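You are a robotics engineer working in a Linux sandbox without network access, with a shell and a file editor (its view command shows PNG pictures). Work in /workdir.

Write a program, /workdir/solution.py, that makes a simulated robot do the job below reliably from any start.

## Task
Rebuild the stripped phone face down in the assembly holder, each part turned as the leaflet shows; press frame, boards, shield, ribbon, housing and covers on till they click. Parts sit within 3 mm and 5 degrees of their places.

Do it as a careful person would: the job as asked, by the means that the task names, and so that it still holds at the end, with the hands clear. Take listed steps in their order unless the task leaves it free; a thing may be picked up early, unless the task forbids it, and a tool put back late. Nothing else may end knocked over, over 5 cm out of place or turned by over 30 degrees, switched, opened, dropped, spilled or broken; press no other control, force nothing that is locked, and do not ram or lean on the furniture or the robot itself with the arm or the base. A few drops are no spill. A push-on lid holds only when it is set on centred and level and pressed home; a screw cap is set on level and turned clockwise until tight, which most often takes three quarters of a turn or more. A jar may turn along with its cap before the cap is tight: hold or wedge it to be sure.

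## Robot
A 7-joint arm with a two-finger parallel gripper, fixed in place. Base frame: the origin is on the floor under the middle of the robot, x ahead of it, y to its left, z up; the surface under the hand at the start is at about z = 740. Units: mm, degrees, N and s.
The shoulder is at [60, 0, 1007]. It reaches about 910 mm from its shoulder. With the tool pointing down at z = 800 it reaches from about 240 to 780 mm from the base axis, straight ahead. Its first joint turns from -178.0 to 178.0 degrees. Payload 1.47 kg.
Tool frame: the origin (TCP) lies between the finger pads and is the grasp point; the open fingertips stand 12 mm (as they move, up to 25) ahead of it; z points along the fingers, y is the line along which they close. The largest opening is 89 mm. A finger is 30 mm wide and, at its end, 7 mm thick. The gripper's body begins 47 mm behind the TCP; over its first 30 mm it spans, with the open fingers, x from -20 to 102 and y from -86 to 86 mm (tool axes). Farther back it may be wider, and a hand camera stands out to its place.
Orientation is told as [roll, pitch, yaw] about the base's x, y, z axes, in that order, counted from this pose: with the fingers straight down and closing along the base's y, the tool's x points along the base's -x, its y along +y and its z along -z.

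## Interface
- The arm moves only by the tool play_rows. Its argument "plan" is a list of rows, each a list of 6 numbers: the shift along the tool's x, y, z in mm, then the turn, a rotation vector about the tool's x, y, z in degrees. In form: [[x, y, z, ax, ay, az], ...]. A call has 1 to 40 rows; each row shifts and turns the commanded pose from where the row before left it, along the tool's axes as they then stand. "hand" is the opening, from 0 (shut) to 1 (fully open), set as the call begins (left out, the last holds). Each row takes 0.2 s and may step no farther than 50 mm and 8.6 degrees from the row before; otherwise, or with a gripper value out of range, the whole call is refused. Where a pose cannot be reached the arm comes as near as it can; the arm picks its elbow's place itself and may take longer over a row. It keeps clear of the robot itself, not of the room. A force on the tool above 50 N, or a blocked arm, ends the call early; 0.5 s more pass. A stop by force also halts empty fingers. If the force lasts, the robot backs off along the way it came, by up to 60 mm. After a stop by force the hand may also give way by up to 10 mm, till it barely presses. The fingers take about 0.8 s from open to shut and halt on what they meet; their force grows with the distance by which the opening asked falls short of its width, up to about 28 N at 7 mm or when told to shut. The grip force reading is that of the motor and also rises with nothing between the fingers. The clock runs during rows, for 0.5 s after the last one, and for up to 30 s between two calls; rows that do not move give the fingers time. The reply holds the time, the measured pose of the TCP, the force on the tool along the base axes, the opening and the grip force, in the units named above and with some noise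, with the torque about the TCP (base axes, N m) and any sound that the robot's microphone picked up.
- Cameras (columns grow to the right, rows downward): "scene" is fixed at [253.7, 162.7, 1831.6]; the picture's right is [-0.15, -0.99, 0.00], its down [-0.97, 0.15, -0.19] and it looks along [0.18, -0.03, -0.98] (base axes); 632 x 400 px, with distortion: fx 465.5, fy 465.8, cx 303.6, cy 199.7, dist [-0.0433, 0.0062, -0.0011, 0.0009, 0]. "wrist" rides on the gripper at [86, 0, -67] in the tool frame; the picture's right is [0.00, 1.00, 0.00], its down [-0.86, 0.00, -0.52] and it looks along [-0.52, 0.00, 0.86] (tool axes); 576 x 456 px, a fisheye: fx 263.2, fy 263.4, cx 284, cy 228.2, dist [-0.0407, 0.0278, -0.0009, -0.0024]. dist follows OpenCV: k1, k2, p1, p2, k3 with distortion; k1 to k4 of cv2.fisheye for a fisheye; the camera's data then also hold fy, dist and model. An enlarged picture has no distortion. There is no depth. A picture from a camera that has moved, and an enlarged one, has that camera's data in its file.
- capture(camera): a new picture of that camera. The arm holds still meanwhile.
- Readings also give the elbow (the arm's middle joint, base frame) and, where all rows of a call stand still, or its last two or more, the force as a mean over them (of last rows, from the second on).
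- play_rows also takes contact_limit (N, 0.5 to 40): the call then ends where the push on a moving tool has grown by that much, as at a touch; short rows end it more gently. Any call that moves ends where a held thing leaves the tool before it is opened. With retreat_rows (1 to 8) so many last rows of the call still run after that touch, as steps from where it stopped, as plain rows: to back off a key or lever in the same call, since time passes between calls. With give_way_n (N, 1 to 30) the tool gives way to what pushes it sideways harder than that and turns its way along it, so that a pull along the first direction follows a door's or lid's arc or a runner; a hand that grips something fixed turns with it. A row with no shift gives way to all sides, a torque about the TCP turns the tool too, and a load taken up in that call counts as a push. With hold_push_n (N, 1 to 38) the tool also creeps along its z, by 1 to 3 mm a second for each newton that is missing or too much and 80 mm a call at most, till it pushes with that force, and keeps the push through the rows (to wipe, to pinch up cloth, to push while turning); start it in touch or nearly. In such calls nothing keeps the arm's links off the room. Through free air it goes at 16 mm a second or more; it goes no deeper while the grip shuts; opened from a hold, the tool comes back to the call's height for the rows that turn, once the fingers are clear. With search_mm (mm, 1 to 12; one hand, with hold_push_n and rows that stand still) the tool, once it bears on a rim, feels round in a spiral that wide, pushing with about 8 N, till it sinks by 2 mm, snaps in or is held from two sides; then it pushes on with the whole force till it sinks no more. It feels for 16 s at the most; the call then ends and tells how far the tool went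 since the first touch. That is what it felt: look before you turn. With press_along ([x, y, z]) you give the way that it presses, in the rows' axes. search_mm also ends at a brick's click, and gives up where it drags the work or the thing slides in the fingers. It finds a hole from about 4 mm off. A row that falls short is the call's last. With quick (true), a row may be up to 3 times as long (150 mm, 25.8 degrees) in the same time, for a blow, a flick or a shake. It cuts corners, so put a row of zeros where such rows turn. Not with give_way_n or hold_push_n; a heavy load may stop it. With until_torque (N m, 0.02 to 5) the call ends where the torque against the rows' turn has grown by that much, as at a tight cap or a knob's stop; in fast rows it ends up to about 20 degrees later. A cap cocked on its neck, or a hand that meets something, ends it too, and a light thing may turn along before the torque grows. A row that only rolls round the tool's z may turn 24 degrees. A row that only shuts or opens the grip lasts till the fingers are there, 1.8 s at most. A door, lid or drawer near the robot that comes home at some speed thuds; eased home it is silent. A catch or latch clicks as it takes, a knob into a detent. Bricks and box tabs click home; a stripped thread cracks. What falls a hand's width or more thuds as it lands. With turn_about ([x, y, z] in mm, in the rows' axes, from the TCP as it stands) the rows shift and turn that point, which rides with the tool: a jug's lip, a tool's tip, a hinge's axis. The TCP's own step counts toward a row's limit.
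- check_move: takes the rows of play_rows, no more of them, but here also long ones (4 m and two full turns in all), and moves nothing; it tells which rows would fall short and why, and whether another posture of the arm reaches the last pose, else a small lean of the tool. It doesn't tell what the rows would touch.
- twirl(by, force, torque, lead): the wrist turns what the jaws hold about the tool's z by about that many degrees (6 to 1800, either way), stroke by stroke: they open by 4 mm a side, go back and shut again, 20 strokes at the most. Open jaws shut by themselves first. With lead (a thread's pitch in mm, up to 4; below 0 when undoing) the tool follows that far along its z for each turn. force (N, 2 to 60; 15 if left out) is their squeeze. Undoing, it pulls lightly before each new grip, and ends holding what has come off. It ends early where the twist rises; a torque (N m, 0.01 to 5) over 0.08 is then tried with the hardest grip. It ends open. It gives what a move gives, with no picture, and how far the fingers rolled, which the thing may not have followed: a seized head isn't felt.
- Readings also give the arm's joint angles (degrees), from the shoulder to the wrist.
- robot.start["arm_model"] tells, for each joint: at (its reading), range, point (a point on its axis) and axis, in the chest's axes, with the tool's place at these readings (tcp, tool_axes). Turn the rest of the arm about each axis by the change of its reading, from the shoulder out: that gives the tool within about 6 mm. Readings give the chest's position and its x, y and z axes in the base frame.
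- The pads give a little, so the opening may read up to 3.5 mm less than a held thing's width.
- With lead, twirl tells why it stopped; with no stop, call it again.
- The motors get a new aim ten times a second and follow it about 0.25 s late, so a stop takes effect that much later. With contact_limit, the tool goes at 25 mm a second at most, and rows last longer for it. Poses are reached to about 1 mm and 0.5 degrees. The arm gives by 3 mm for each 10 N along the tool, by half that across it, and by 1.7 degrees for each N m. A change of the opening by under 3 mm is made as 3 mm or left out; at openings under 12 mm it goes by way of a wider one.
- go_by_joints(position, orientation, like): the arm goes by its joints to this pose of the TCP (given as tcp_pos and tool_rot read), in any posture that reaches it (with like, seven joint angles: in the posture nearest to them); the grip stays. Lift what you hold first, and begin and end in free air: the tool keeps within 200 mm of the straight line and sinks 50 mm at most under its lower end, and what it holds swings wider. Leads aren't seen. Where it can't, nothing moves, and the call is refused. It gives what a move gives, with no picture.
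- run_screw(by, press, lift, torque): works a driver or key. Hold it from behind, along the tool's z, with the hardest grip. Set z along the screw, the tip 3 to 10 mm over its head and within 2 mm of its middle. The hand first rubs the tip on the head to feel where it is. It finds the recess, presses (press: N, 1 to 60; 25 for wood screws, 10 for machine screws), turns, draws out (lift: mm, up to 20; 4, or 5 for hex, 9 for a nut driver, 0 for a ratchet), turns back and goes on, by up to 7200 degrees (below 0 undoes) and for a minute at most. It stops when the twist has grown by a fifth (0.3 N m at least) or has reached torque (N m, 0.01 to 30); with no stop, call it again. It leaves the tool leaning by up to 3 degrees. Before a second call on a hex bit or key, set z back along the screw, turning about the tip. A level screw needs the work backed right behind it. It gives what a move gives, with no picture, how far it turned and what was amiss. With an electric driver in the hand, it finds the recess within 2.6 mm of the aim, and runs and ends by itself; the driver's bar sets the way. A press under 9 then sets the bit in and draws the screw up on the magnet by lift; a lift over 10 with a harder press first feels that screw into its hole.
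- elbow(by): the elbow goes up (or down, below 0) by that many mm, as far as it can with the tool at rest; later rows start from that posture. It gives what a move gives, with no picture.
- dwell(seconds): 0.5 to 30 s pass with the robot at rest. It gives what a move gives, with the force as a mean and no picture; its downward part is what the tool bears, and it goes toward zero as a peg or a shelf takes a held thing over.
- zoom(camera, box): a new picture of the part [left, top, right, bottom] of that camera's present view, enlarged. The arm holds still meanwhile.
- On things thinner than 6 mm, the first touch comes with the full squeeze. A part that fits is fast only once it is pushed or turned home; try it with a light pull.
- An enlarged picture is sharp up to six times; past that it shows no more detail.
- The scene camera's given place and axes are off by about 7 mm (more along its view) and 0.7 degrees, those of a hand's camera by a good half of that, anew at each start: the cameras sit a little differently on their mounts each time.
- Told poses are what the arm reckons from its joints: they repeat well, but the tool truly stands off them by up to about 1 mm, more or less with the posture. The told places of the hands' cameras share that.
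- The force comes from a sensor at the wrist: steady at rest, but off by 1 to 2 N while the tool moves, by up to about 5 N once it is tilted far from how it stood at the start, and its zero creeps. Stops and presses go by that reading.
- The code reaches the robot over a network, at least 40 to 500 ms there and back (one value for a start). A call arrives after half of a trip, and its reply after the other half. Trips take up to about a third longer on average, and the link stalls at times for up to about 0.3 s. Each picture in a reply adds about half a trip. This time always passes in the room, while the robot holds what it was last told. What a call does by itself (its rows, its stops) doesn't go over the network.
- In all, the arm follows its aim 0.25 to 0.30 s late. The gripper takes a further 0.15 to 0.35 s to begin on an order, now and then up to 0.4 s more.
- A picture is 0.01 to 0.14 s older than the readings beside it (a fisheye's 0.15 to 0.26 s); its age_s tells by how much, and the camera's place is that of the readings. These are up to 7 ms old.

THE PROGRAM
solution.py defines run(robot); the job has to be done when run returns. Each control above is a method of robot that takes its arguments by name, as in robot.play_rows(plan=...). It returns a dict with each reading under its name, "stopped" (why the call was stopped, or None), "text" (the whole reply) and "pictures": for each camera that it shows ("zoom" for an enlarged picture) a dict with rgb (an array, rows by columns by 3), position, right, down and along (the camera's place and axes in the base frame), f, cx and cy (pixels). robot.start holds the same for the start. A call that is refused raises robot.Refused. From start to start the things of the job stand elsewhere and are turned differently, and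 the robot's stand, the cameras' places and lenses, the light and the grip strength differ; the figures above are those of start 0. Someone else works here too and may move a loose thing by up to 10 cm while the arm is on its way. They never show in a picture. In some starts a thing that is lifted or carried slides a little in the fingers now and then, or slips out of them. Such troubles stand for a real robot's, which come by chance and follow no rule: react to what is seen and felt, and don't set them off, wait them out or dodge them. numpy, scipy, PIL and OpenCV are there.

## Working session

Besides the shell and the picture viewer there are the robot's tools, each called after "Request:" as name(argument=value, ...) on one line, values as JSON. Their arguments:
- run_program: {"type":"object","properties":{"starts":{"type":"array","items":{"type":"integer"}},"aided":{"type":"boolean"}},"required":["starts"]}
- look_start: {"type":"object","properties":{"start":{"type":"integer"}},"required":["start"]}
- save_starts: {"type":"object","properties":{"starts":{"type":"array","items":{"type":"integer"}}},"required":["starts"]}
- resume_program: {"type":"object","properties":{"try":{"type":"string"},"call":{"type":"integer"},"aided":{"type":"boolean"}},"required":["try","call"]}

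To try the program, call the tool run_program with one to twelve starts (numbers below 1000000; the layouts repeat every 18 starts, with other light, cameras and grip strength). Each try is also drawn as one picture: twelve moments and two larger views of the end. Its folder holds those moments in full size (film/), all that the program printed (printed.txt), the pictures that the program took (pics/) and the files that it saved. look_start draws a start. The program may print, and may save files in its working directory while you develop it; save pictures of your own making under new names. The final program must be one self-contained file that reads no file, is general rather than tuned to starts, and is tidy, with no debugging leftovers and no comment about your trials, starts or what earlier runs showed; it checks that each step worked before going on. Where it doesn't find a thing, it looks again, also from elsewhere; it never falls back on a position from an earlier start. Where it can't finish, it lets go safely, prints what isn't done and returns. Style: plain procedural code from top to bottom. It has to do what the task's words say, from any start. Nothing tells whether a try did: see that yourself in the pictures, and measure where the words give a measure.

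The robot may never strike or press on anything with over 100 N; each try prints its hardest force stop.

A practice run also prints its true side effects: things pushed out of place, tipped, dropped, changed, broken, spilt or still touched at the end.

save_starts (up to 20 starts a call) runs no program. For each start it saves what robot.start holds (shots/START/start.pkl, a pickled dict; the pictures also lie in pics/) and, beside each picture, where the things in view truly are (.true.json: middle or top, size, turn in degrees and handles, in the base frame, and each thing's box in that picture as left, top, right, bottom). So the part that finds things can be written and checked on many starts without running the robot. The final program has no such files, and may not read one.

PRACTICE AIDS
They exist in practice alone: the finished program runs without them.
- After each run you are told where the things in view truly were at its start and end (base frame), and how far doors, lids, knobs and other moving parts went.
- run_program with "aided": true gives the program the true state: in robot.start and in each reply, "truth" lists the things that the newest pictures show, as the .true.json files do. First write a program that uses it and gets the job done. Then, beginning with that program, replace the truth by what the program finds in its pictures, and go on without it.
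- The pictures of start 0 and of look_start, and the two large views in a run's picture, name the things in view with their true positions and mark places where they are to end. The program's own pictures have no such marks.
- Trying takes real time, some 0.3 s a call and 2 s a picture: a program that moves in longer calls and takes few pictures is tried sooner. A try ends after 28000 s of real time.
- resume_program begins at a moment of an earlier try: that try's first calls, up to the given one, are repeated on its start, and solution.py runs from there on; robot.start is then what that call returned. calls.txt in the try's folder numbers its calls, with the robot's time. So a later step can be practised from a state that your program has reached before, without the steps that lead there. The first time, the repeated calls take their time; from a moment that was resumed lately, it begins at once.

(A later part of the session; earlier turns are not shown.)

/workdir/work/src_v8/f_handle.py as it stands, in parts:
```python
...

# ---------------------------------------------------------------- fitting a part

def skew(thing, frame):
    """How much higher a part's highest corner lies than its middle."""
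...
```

View /workdir/work/t.png

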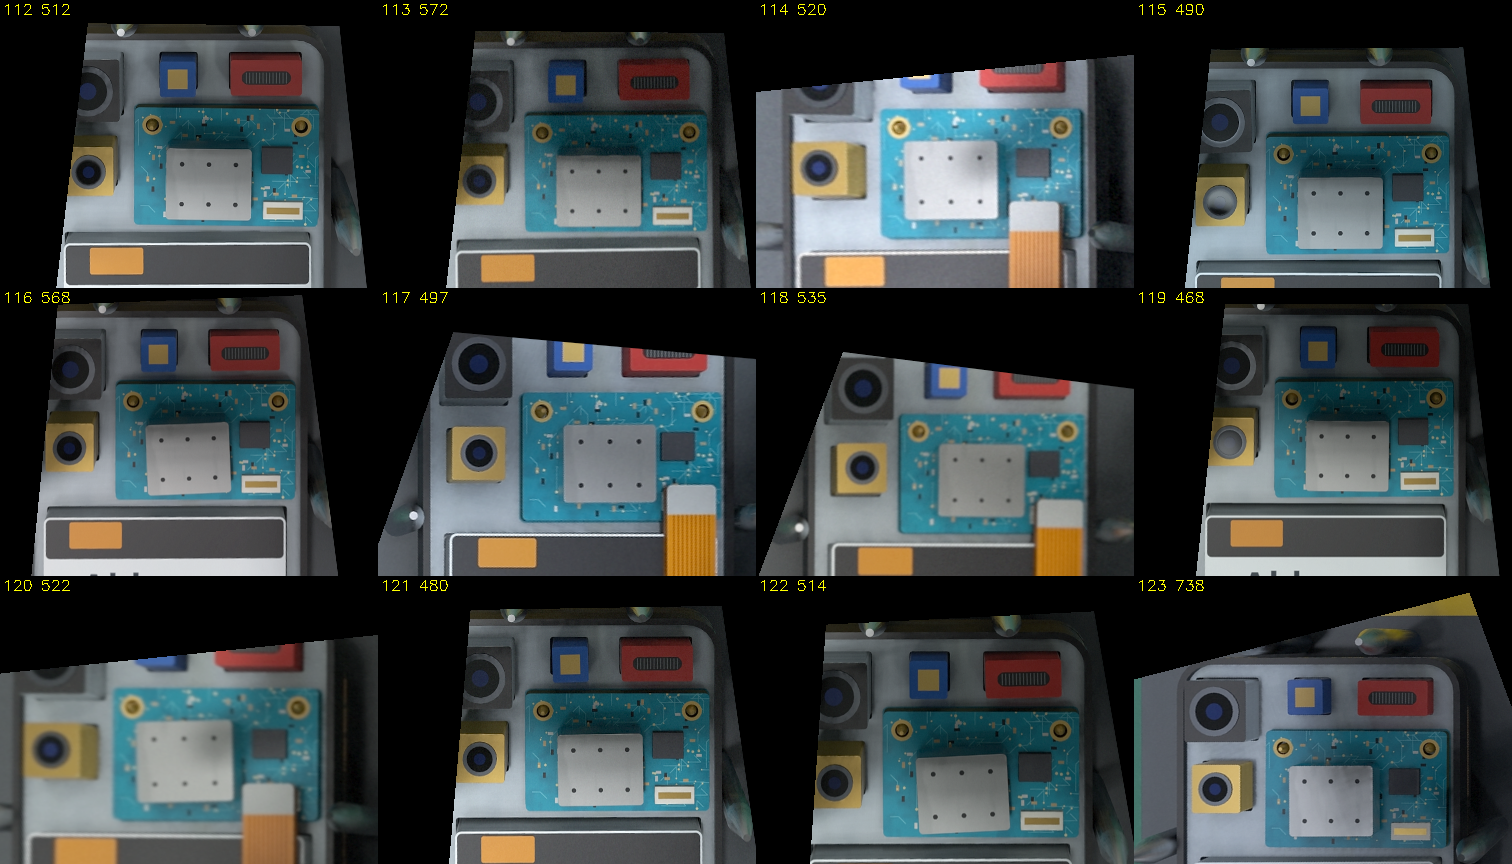

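View /workdir/runs/050_start123/film.png

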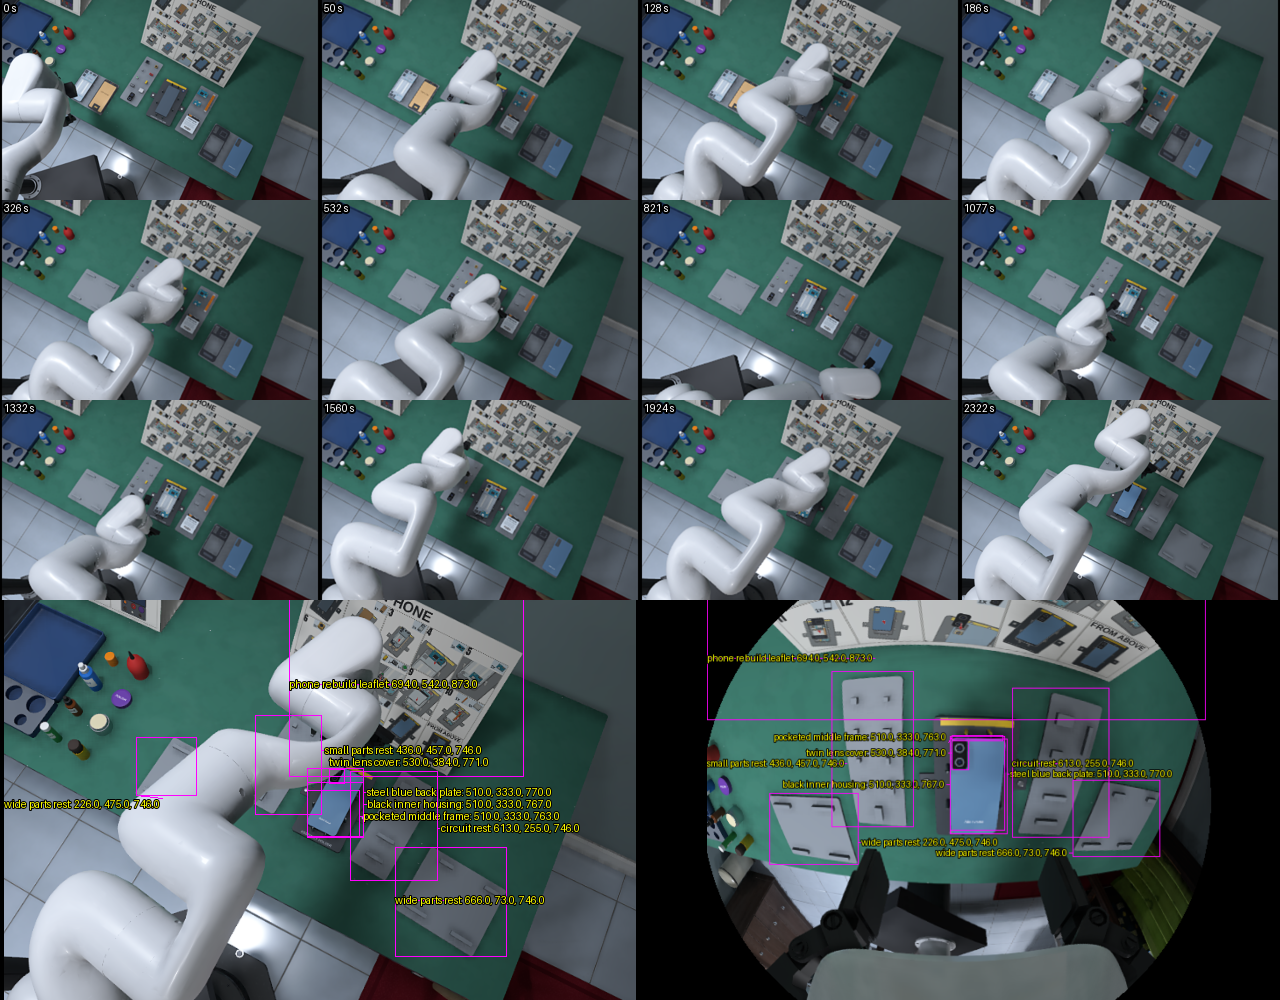

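```bash
cd /workdir; cat work/t_log.py | head -60; ls work/*.py | tr '\n' ' '; grep -n "fitting a par" -r src; cat work/fin.py; cat work/cs.py
```

```text
import pickle, os, traceback, copy
np.set_printoptions(precision=2, suppress=True, linewidth=200)
_L = dict(job=None, n=0, calls=0, lines=[])
def _fmt(a):
    if isinstance(a, np.ndarray) and a.shape == (4, 4):
        r = np.degrees(turn_of(inverse(level(a)) @ a))
        return '(%.2f %.2f %.2f | %.2f | %.1f %.1f)' % (*a[:3, 3], yaw_of(a), r[0], r[1])
    if isinstance(a, (float, np.floating)): return '%.2f' % a
    return str(a)
def LOG(*a, views=None, frame=None, thing=None):
    job = _L['job']; tag = ''
    if views is not None:
        _L['n'] += 1; tag = ' #%d' % _L['n']
        pickle.dump(dict(views=[vars(v) for v in views], frame=frame, thing=thing.name, mount=job.mount, what=a[0]), open('v%03d.pkl' % _L['n'], 'wb'))
    with open('log.txt', 'a') as f: f.write('%4d %5.0f ' % (_L['calls'], job.reply['t']) + ' '.join(_fmt(x) for x in a) + tag + '\n')
class Spy:
    def __init__(s, r): s.r = r; s.start = r.start; s.Refused = r.Refused
    def __getattr__(s, n):
        def f(**k):
            out = getattr(s.r, n)(**k); _L['calls'] += 1
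            if out.get('truth'): _L['truth'] = list({t['name']: t for t in (_L.get('truth') or []) + out['truth']}.values())
            if 'tcp_pos' in out:
                job = _L['job']
                with open('moves.pkl', 'ab') as fh: pickle.dump((_L['calls'], n, k, getattr(job, 'aim', None), {a: b for a, b in out.items() if a not in ('pictures', 'truth')}), fh)
                extra = [l for l in out['text'].split('\n') if ':' not in l or l.split(':')[0] not in ('t', 'tcp_pos', 'tool_rot', 'ft_force', 'wrist_torque', 'opening', 'finger_force', 'joint angles', 'elbow', 'chest position', 'chest axes', "joints allow a turn about the tool's z of")]
                extra = [l for l in extra if l and 'changed by as much as was asked' not in l and 'mean' not in l and 'stops so far' not in l and 'heard: snap' != l]
                if extra: LOG('TEXT', extra)
            return out
        return f
def snapshot(job, name):
    d = {k: v for k, v in vars(job).items() if k not in ('robot', 'log', 'reply')}
    d['placed'] = [s.part.name for s in d['placed']]
    if name != 'survey': d['sectors'] = {b: [] for b in d['sectors']}
    pickle.dump(d, open('job_%s.pkl' % name.replace(' ', '_'), 'wb'))
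    LOG('SNAP', name)
_NAMES = {'screen': 'copper backed screen', 'frame': 'pocketed middle frame', 'large board': 'large teal circuit board', 'small board': 'small teal port board', 'gold camera': 'gold camera module', 'large camera': 'large camera module', 'ear speaker': 'red ear speaker', 'selfie camera': 'blue selfie camera', 'vibration motor': 'round vibration motor', 'loudspeaker': 'black loudspeaker', 'headphone jack': 'yellow headphone jack', 'battery': 'white pouch battery', 'shield': 'silver shield can', 'ribbon': 'orange ribbon link', 'housing': 'black inner housing', 'back plate': 'steel blue back plate', 'lens cover': 'twin lens cover'}
def TRUTH(job, stage):
    for t in _L.get('truth') or []:
        if t['name'] == _NAMES[stage.part.name]:
            return 'TRUE tilt %s z %s yaw %.1f at %s' % (t['tilt'], t['foot_top_z'], wrap(t['yaw'] - yaw_of(job.phone), stage.part.period), apply(inverse(job.holder), t['centre'])[:2].round())
    return ''
work/arm.py work/ba.py work/base.py work/core.py work/cs.py work/d1.py work/d2.py work/d3.py work/dbg.py work/dn.py work/dn2.py work/ds.py work/e1.py work/e2.py work/e3.py work/e4.py work/e5.py work/e6.py work/e7.py work/e8.py work/ed.py work/f1.py work/fin.py work/final.py work/fitgeo.py work/fs.py work/g1.py work/g2.py work/g3.py work/geo.py work/gq.py work/gr.py work/gr2.py work/hx.py work/hy.py work/inner.py work/land.py work/lay.py work/ly.py work/marks.py work/mf.py work/mf2.py work/mf3.py work/mo.py work/mv.py work/ord.py work/ov.py work/plot.py work/pp.py work/pr.py work/resume.py work/slips.py work/sm.py work/sp.py work/sp2.py work/sp3.py work/sp4.py work/sp5.py work/st1.py work/st2.py work/strays.py work/sv.py work/t2.py work/t_cfg.py work/t_coax.py work/t_dead.py work/t_deep.py work/t_drop.py work/t_first.py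 work/t_go.py work/t_ids.py work/t_log.py work/t_patch.py work/t_pinch.py work/t_pinch2.py work/t_pop.py work/t_reach.py work/t_state.py work/t_stray.py work/t_survey.py work/tilt1.py work/tilt2.py work/tilt3.py work/tilt4.py work/tilt5.py work/tiltset.py work/tl.py work/tl2.py work/toprow.py work/v1.py work/v2.py work/v3.py work/v4.py work/v5.py work/v6.py work/v7.py src/f_handle.py:726:# ---------------------------------------------------------------- fitting a par
"""builds /workdir/work/final.py: the core without its log lines"""
import re,glob,ast,sys
src=''.join(open(f).read() for f in sorted(glob.glob('/workdir/src/*.py')))
out=[l for l in src.split('\n') if not re.match(r'\s*(if .*: )?job\.log(\(.*\)| = LOG)$',l)]
text='\n'.join(out)
assert 'job.log' not in text and 'LOG' not in text and 'TRUTH' not in text
tree=ast.parse(text)
open('/workdir/work/final.py','w').write(text)
for i,l in enumerate(out,1):
    if len(l)>120: print('long',i,len(l),l.strip()[:70])
names=[n.id for n in ast.walk(tree) if isinstance(n,ast.Name) and isinstance(n.ctx,ast.Load)]
for n in tree.body:
    if isinstance(n,ast.FunctionDef):
        if n.name not in names and n.name!='run': print('unused function',n.name)
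        loads={x.id for x in ast.walk(n) if isinstance(x,ast.Name) and isinstance(x.ctx,ast.Load)}
        for v in {x.id for x in ast.walk(n) if isinstance(x,ast.Name) and isinstance(x.ctx,ast.Store)}|{a.arg for a in n.args.args}:
            if v not in loads and v!='_': print('unused',n.name,v)
    if isinstance(n,ast.Assign):
        for x in ast.walk(n.targets[0]):
            if isinstance(x,ast.Name) and x.id not in names: print('unused const',x.id)
print(len(out),'lines')
"""contact sheet of a try's pictures: cs.py RUN first last [step] [size]"""
import sys,glob,cv2,numpy as np
run,a,b=sys.argv[1],int(sys.argv[2]),int(sys.argv[3]);st=int(sys.argv[4]) if len(sys.argv)>4 else 1;S=int(sys.argv[5]) if len(sys.argv)>5 else 160
fs=[f for f in sorted(glob.glob(f'/workdir/runs/{run}/pics/*_zoom.png')) if a<=int(f.split('/')[-1][:3])<=b][::st]
T=[]
for f in fs:
    im=cv2.imread(f);k=min(S/im.shape[1],S*.8/im.shape[0]);im=cv2.resize(im,None,fx=k,fy=k,interpolation=cv2.INTER_AREA)
    t=np.zeros((int(S*.8)+1,S+1,3),np.uint8);t[:im.shape[0],:im.shape[1]]=im
    cv2.putText(t,f.split('/')[-1][:3],(2,12),0,.45,(0,255,255),1);T.append(t)
n=1300//S
while len(T)%n:T.append(np.zeros_like(T[0]))
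cv2.imwrite('/workdir/work/t.png',np.vstack([np.hstack(T[i:i+n]) for i in range(0,len(T),n)]));print(len(fs))
```

```bash
cd /workdir; python3 work/cs.py 050_start123 325 640 1 130
```

```text
89
```

View /workdir/work/t.png

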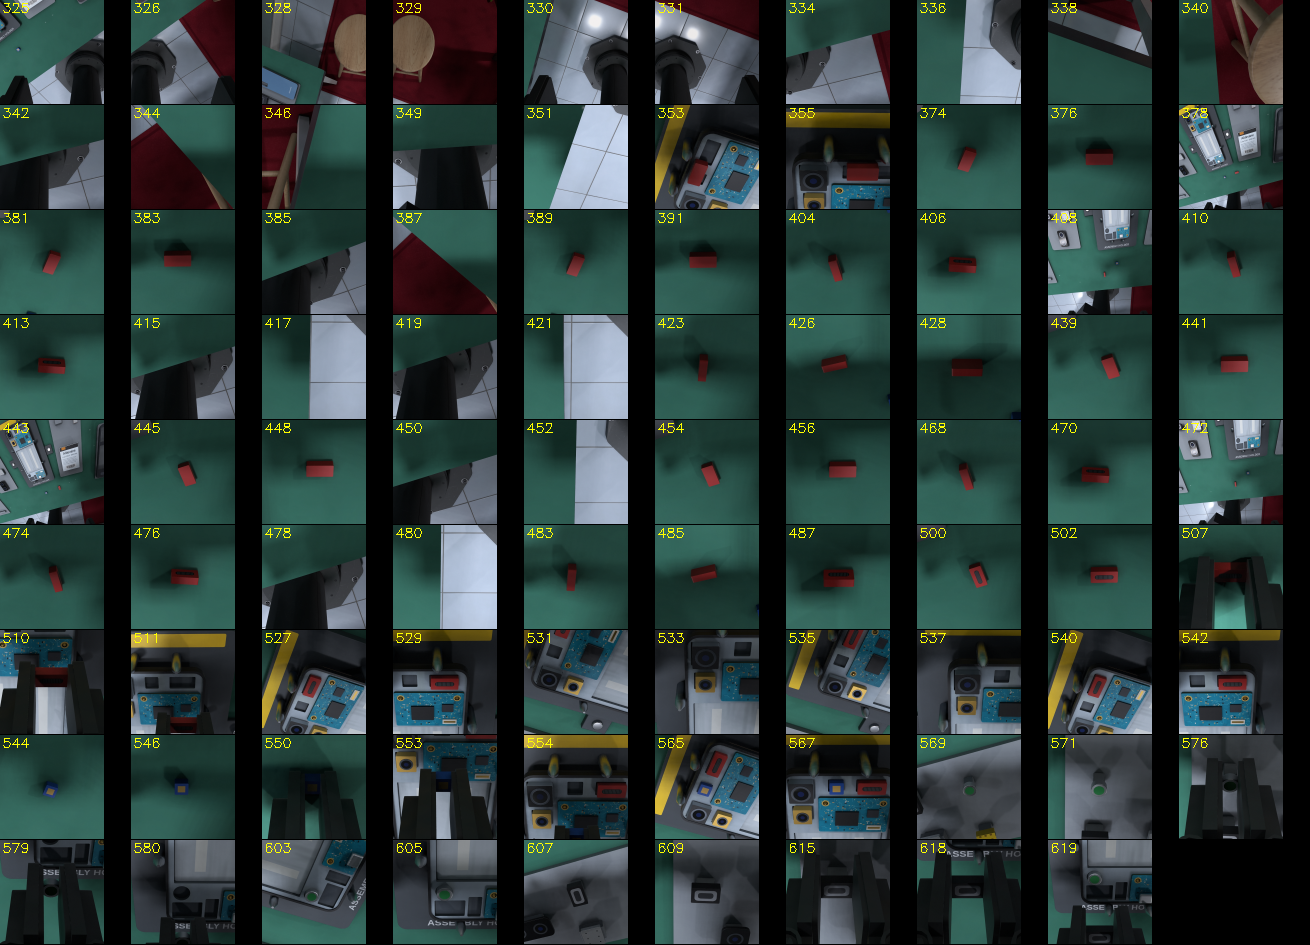

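```bash
cd /workdir; python3 work/cs.py 050_start123 255 312 1 215
```

```text
19
```

View /workdir/work/t.png

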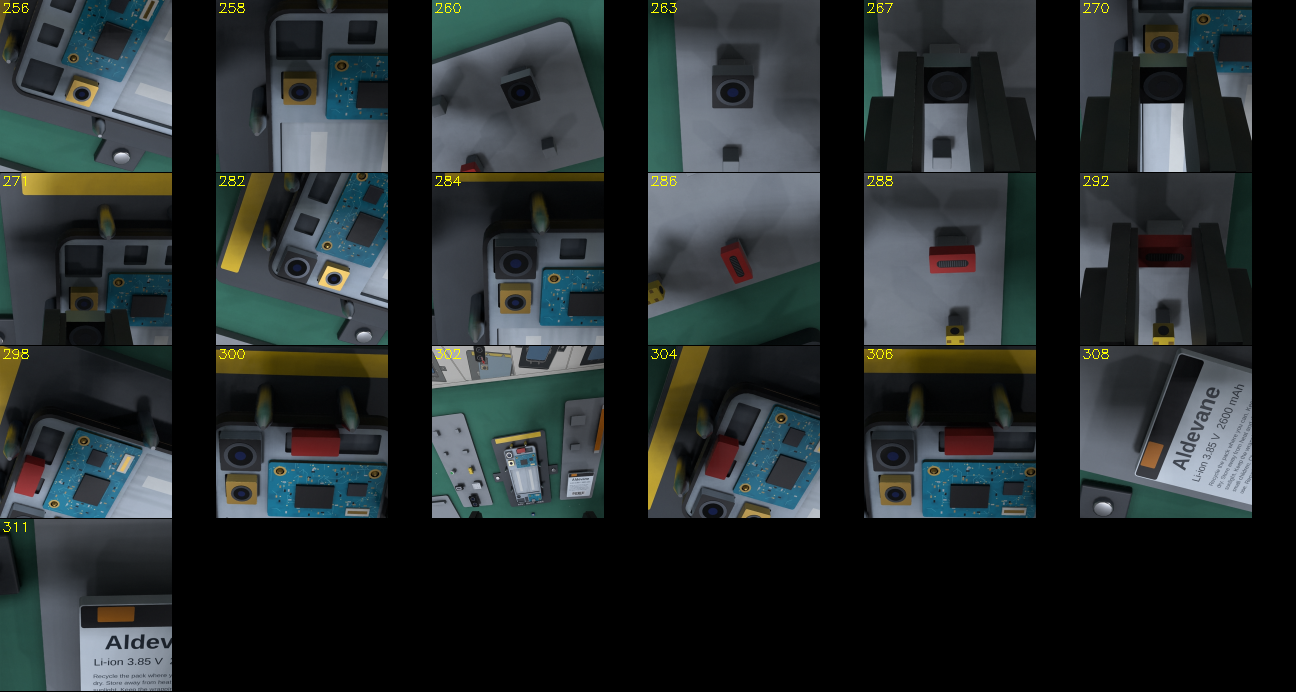

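```bash
cd /workdir; grep -hv "^[0-9]* [0-9.]* s [a-z_]*$" runs/050_*/calls.txt | head; for s in 112 113 114 115 116 117 118 119 120 121 122; do echo -n "$s: "; ls runs/050_start$s/pics/*zoom.png | wc -l; done; python3 work/cs.py 050_start116 100 720 1 92; cp work/t.png work/t2.png;  python3 work/cs.py 050_start113 100 740 1 92
```

```text
112: 169
113: 188
114: 176
115: 157
116: 200
117: 176
118: 176
119: 156
120: 166
121: 176
122: 166
152
155
```

View /workdir/work/t2.png

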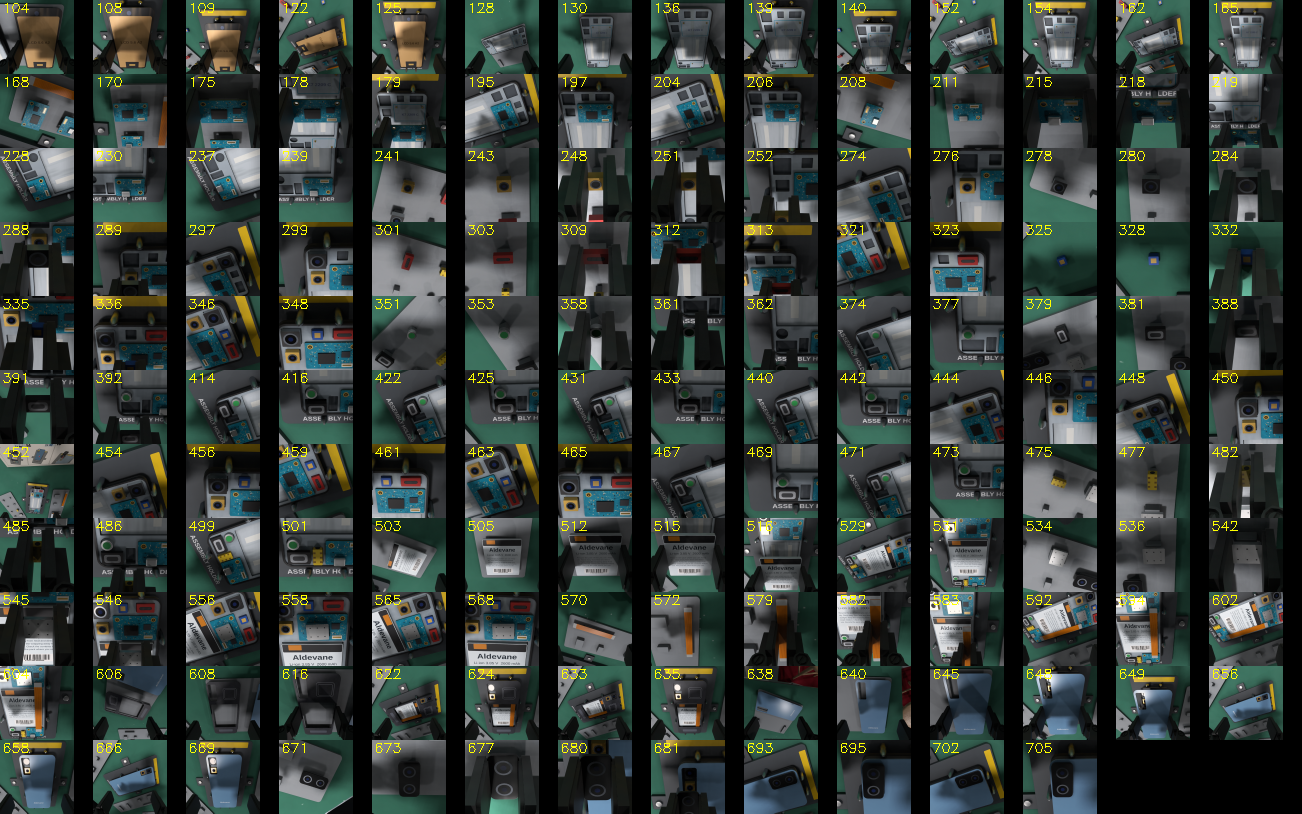

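View /workdir/work/t.png

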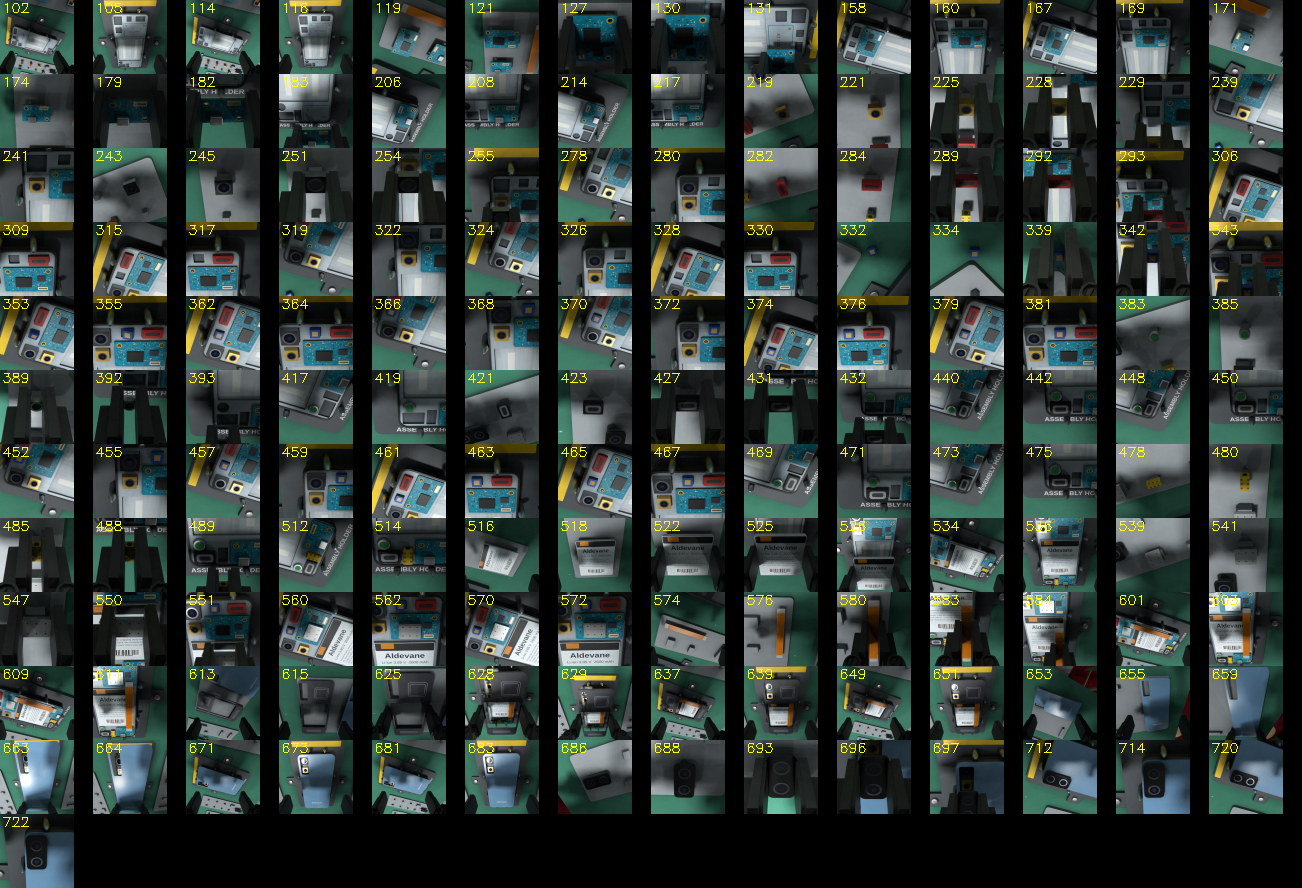

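```bash
cd /workdir; python3 - <<'E'
p='src/f_handle.py';s=open(p).read()
a="fitting a par\n\n\ndef coax";assert s.count(a)==1
open(p,'w').write(s.replace(a,"fitting a part\n\ndef coax"))
E
cd work; python3 fin.py; diff final.py ../solution.py; cp final.py ../solution.py; cd ..; python3 -c "import solution"; grep -n "^# \|  # " solution.py; python3 -m pyflakes solution.py 2>&1 | head -3; grep -n -i "start [0-9]\|trial\|earlier run\|debug" solution.py; cp -r src work/src_v10
```

```text
1684 lines
1574c1574,1575
< # ---------------------------------------------------------------- fitting a part
---
> # ---------------------------------------------------------------- fitting a par
> 
19:# How far the fingertips stand ahead of the TCP at each opening.
34:# ---------------------------------------------------------------- geometry
114:# ---------------------------------------------------------------- the parts
232:# ---------------------------------------------------------------- the arm
322:# ---------------------------------------------------------------- pictures
391:# ---------------------------------------------------------------- finding a part roughly
557:# ---------------------------------------------------------------- measuring a part closely
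677:# ---------------------------------------------------------------- the lie of the land
877:# ---------------------------------------------------------------- getting about
952:# ---------------------------------------------------------------- room for the fingers
1056:# ---------------------------------------------------------------- looking at a part
1179:# ---------------------------------------------------------------- handling a part
1427:# ---------------------------------------------------------------- parts that are astray
1574:# ---------------------------------------------------------------- fitting a part
1648:# ---------------------------------------------------------------- the job
python3.13: No module named pyflakes
```

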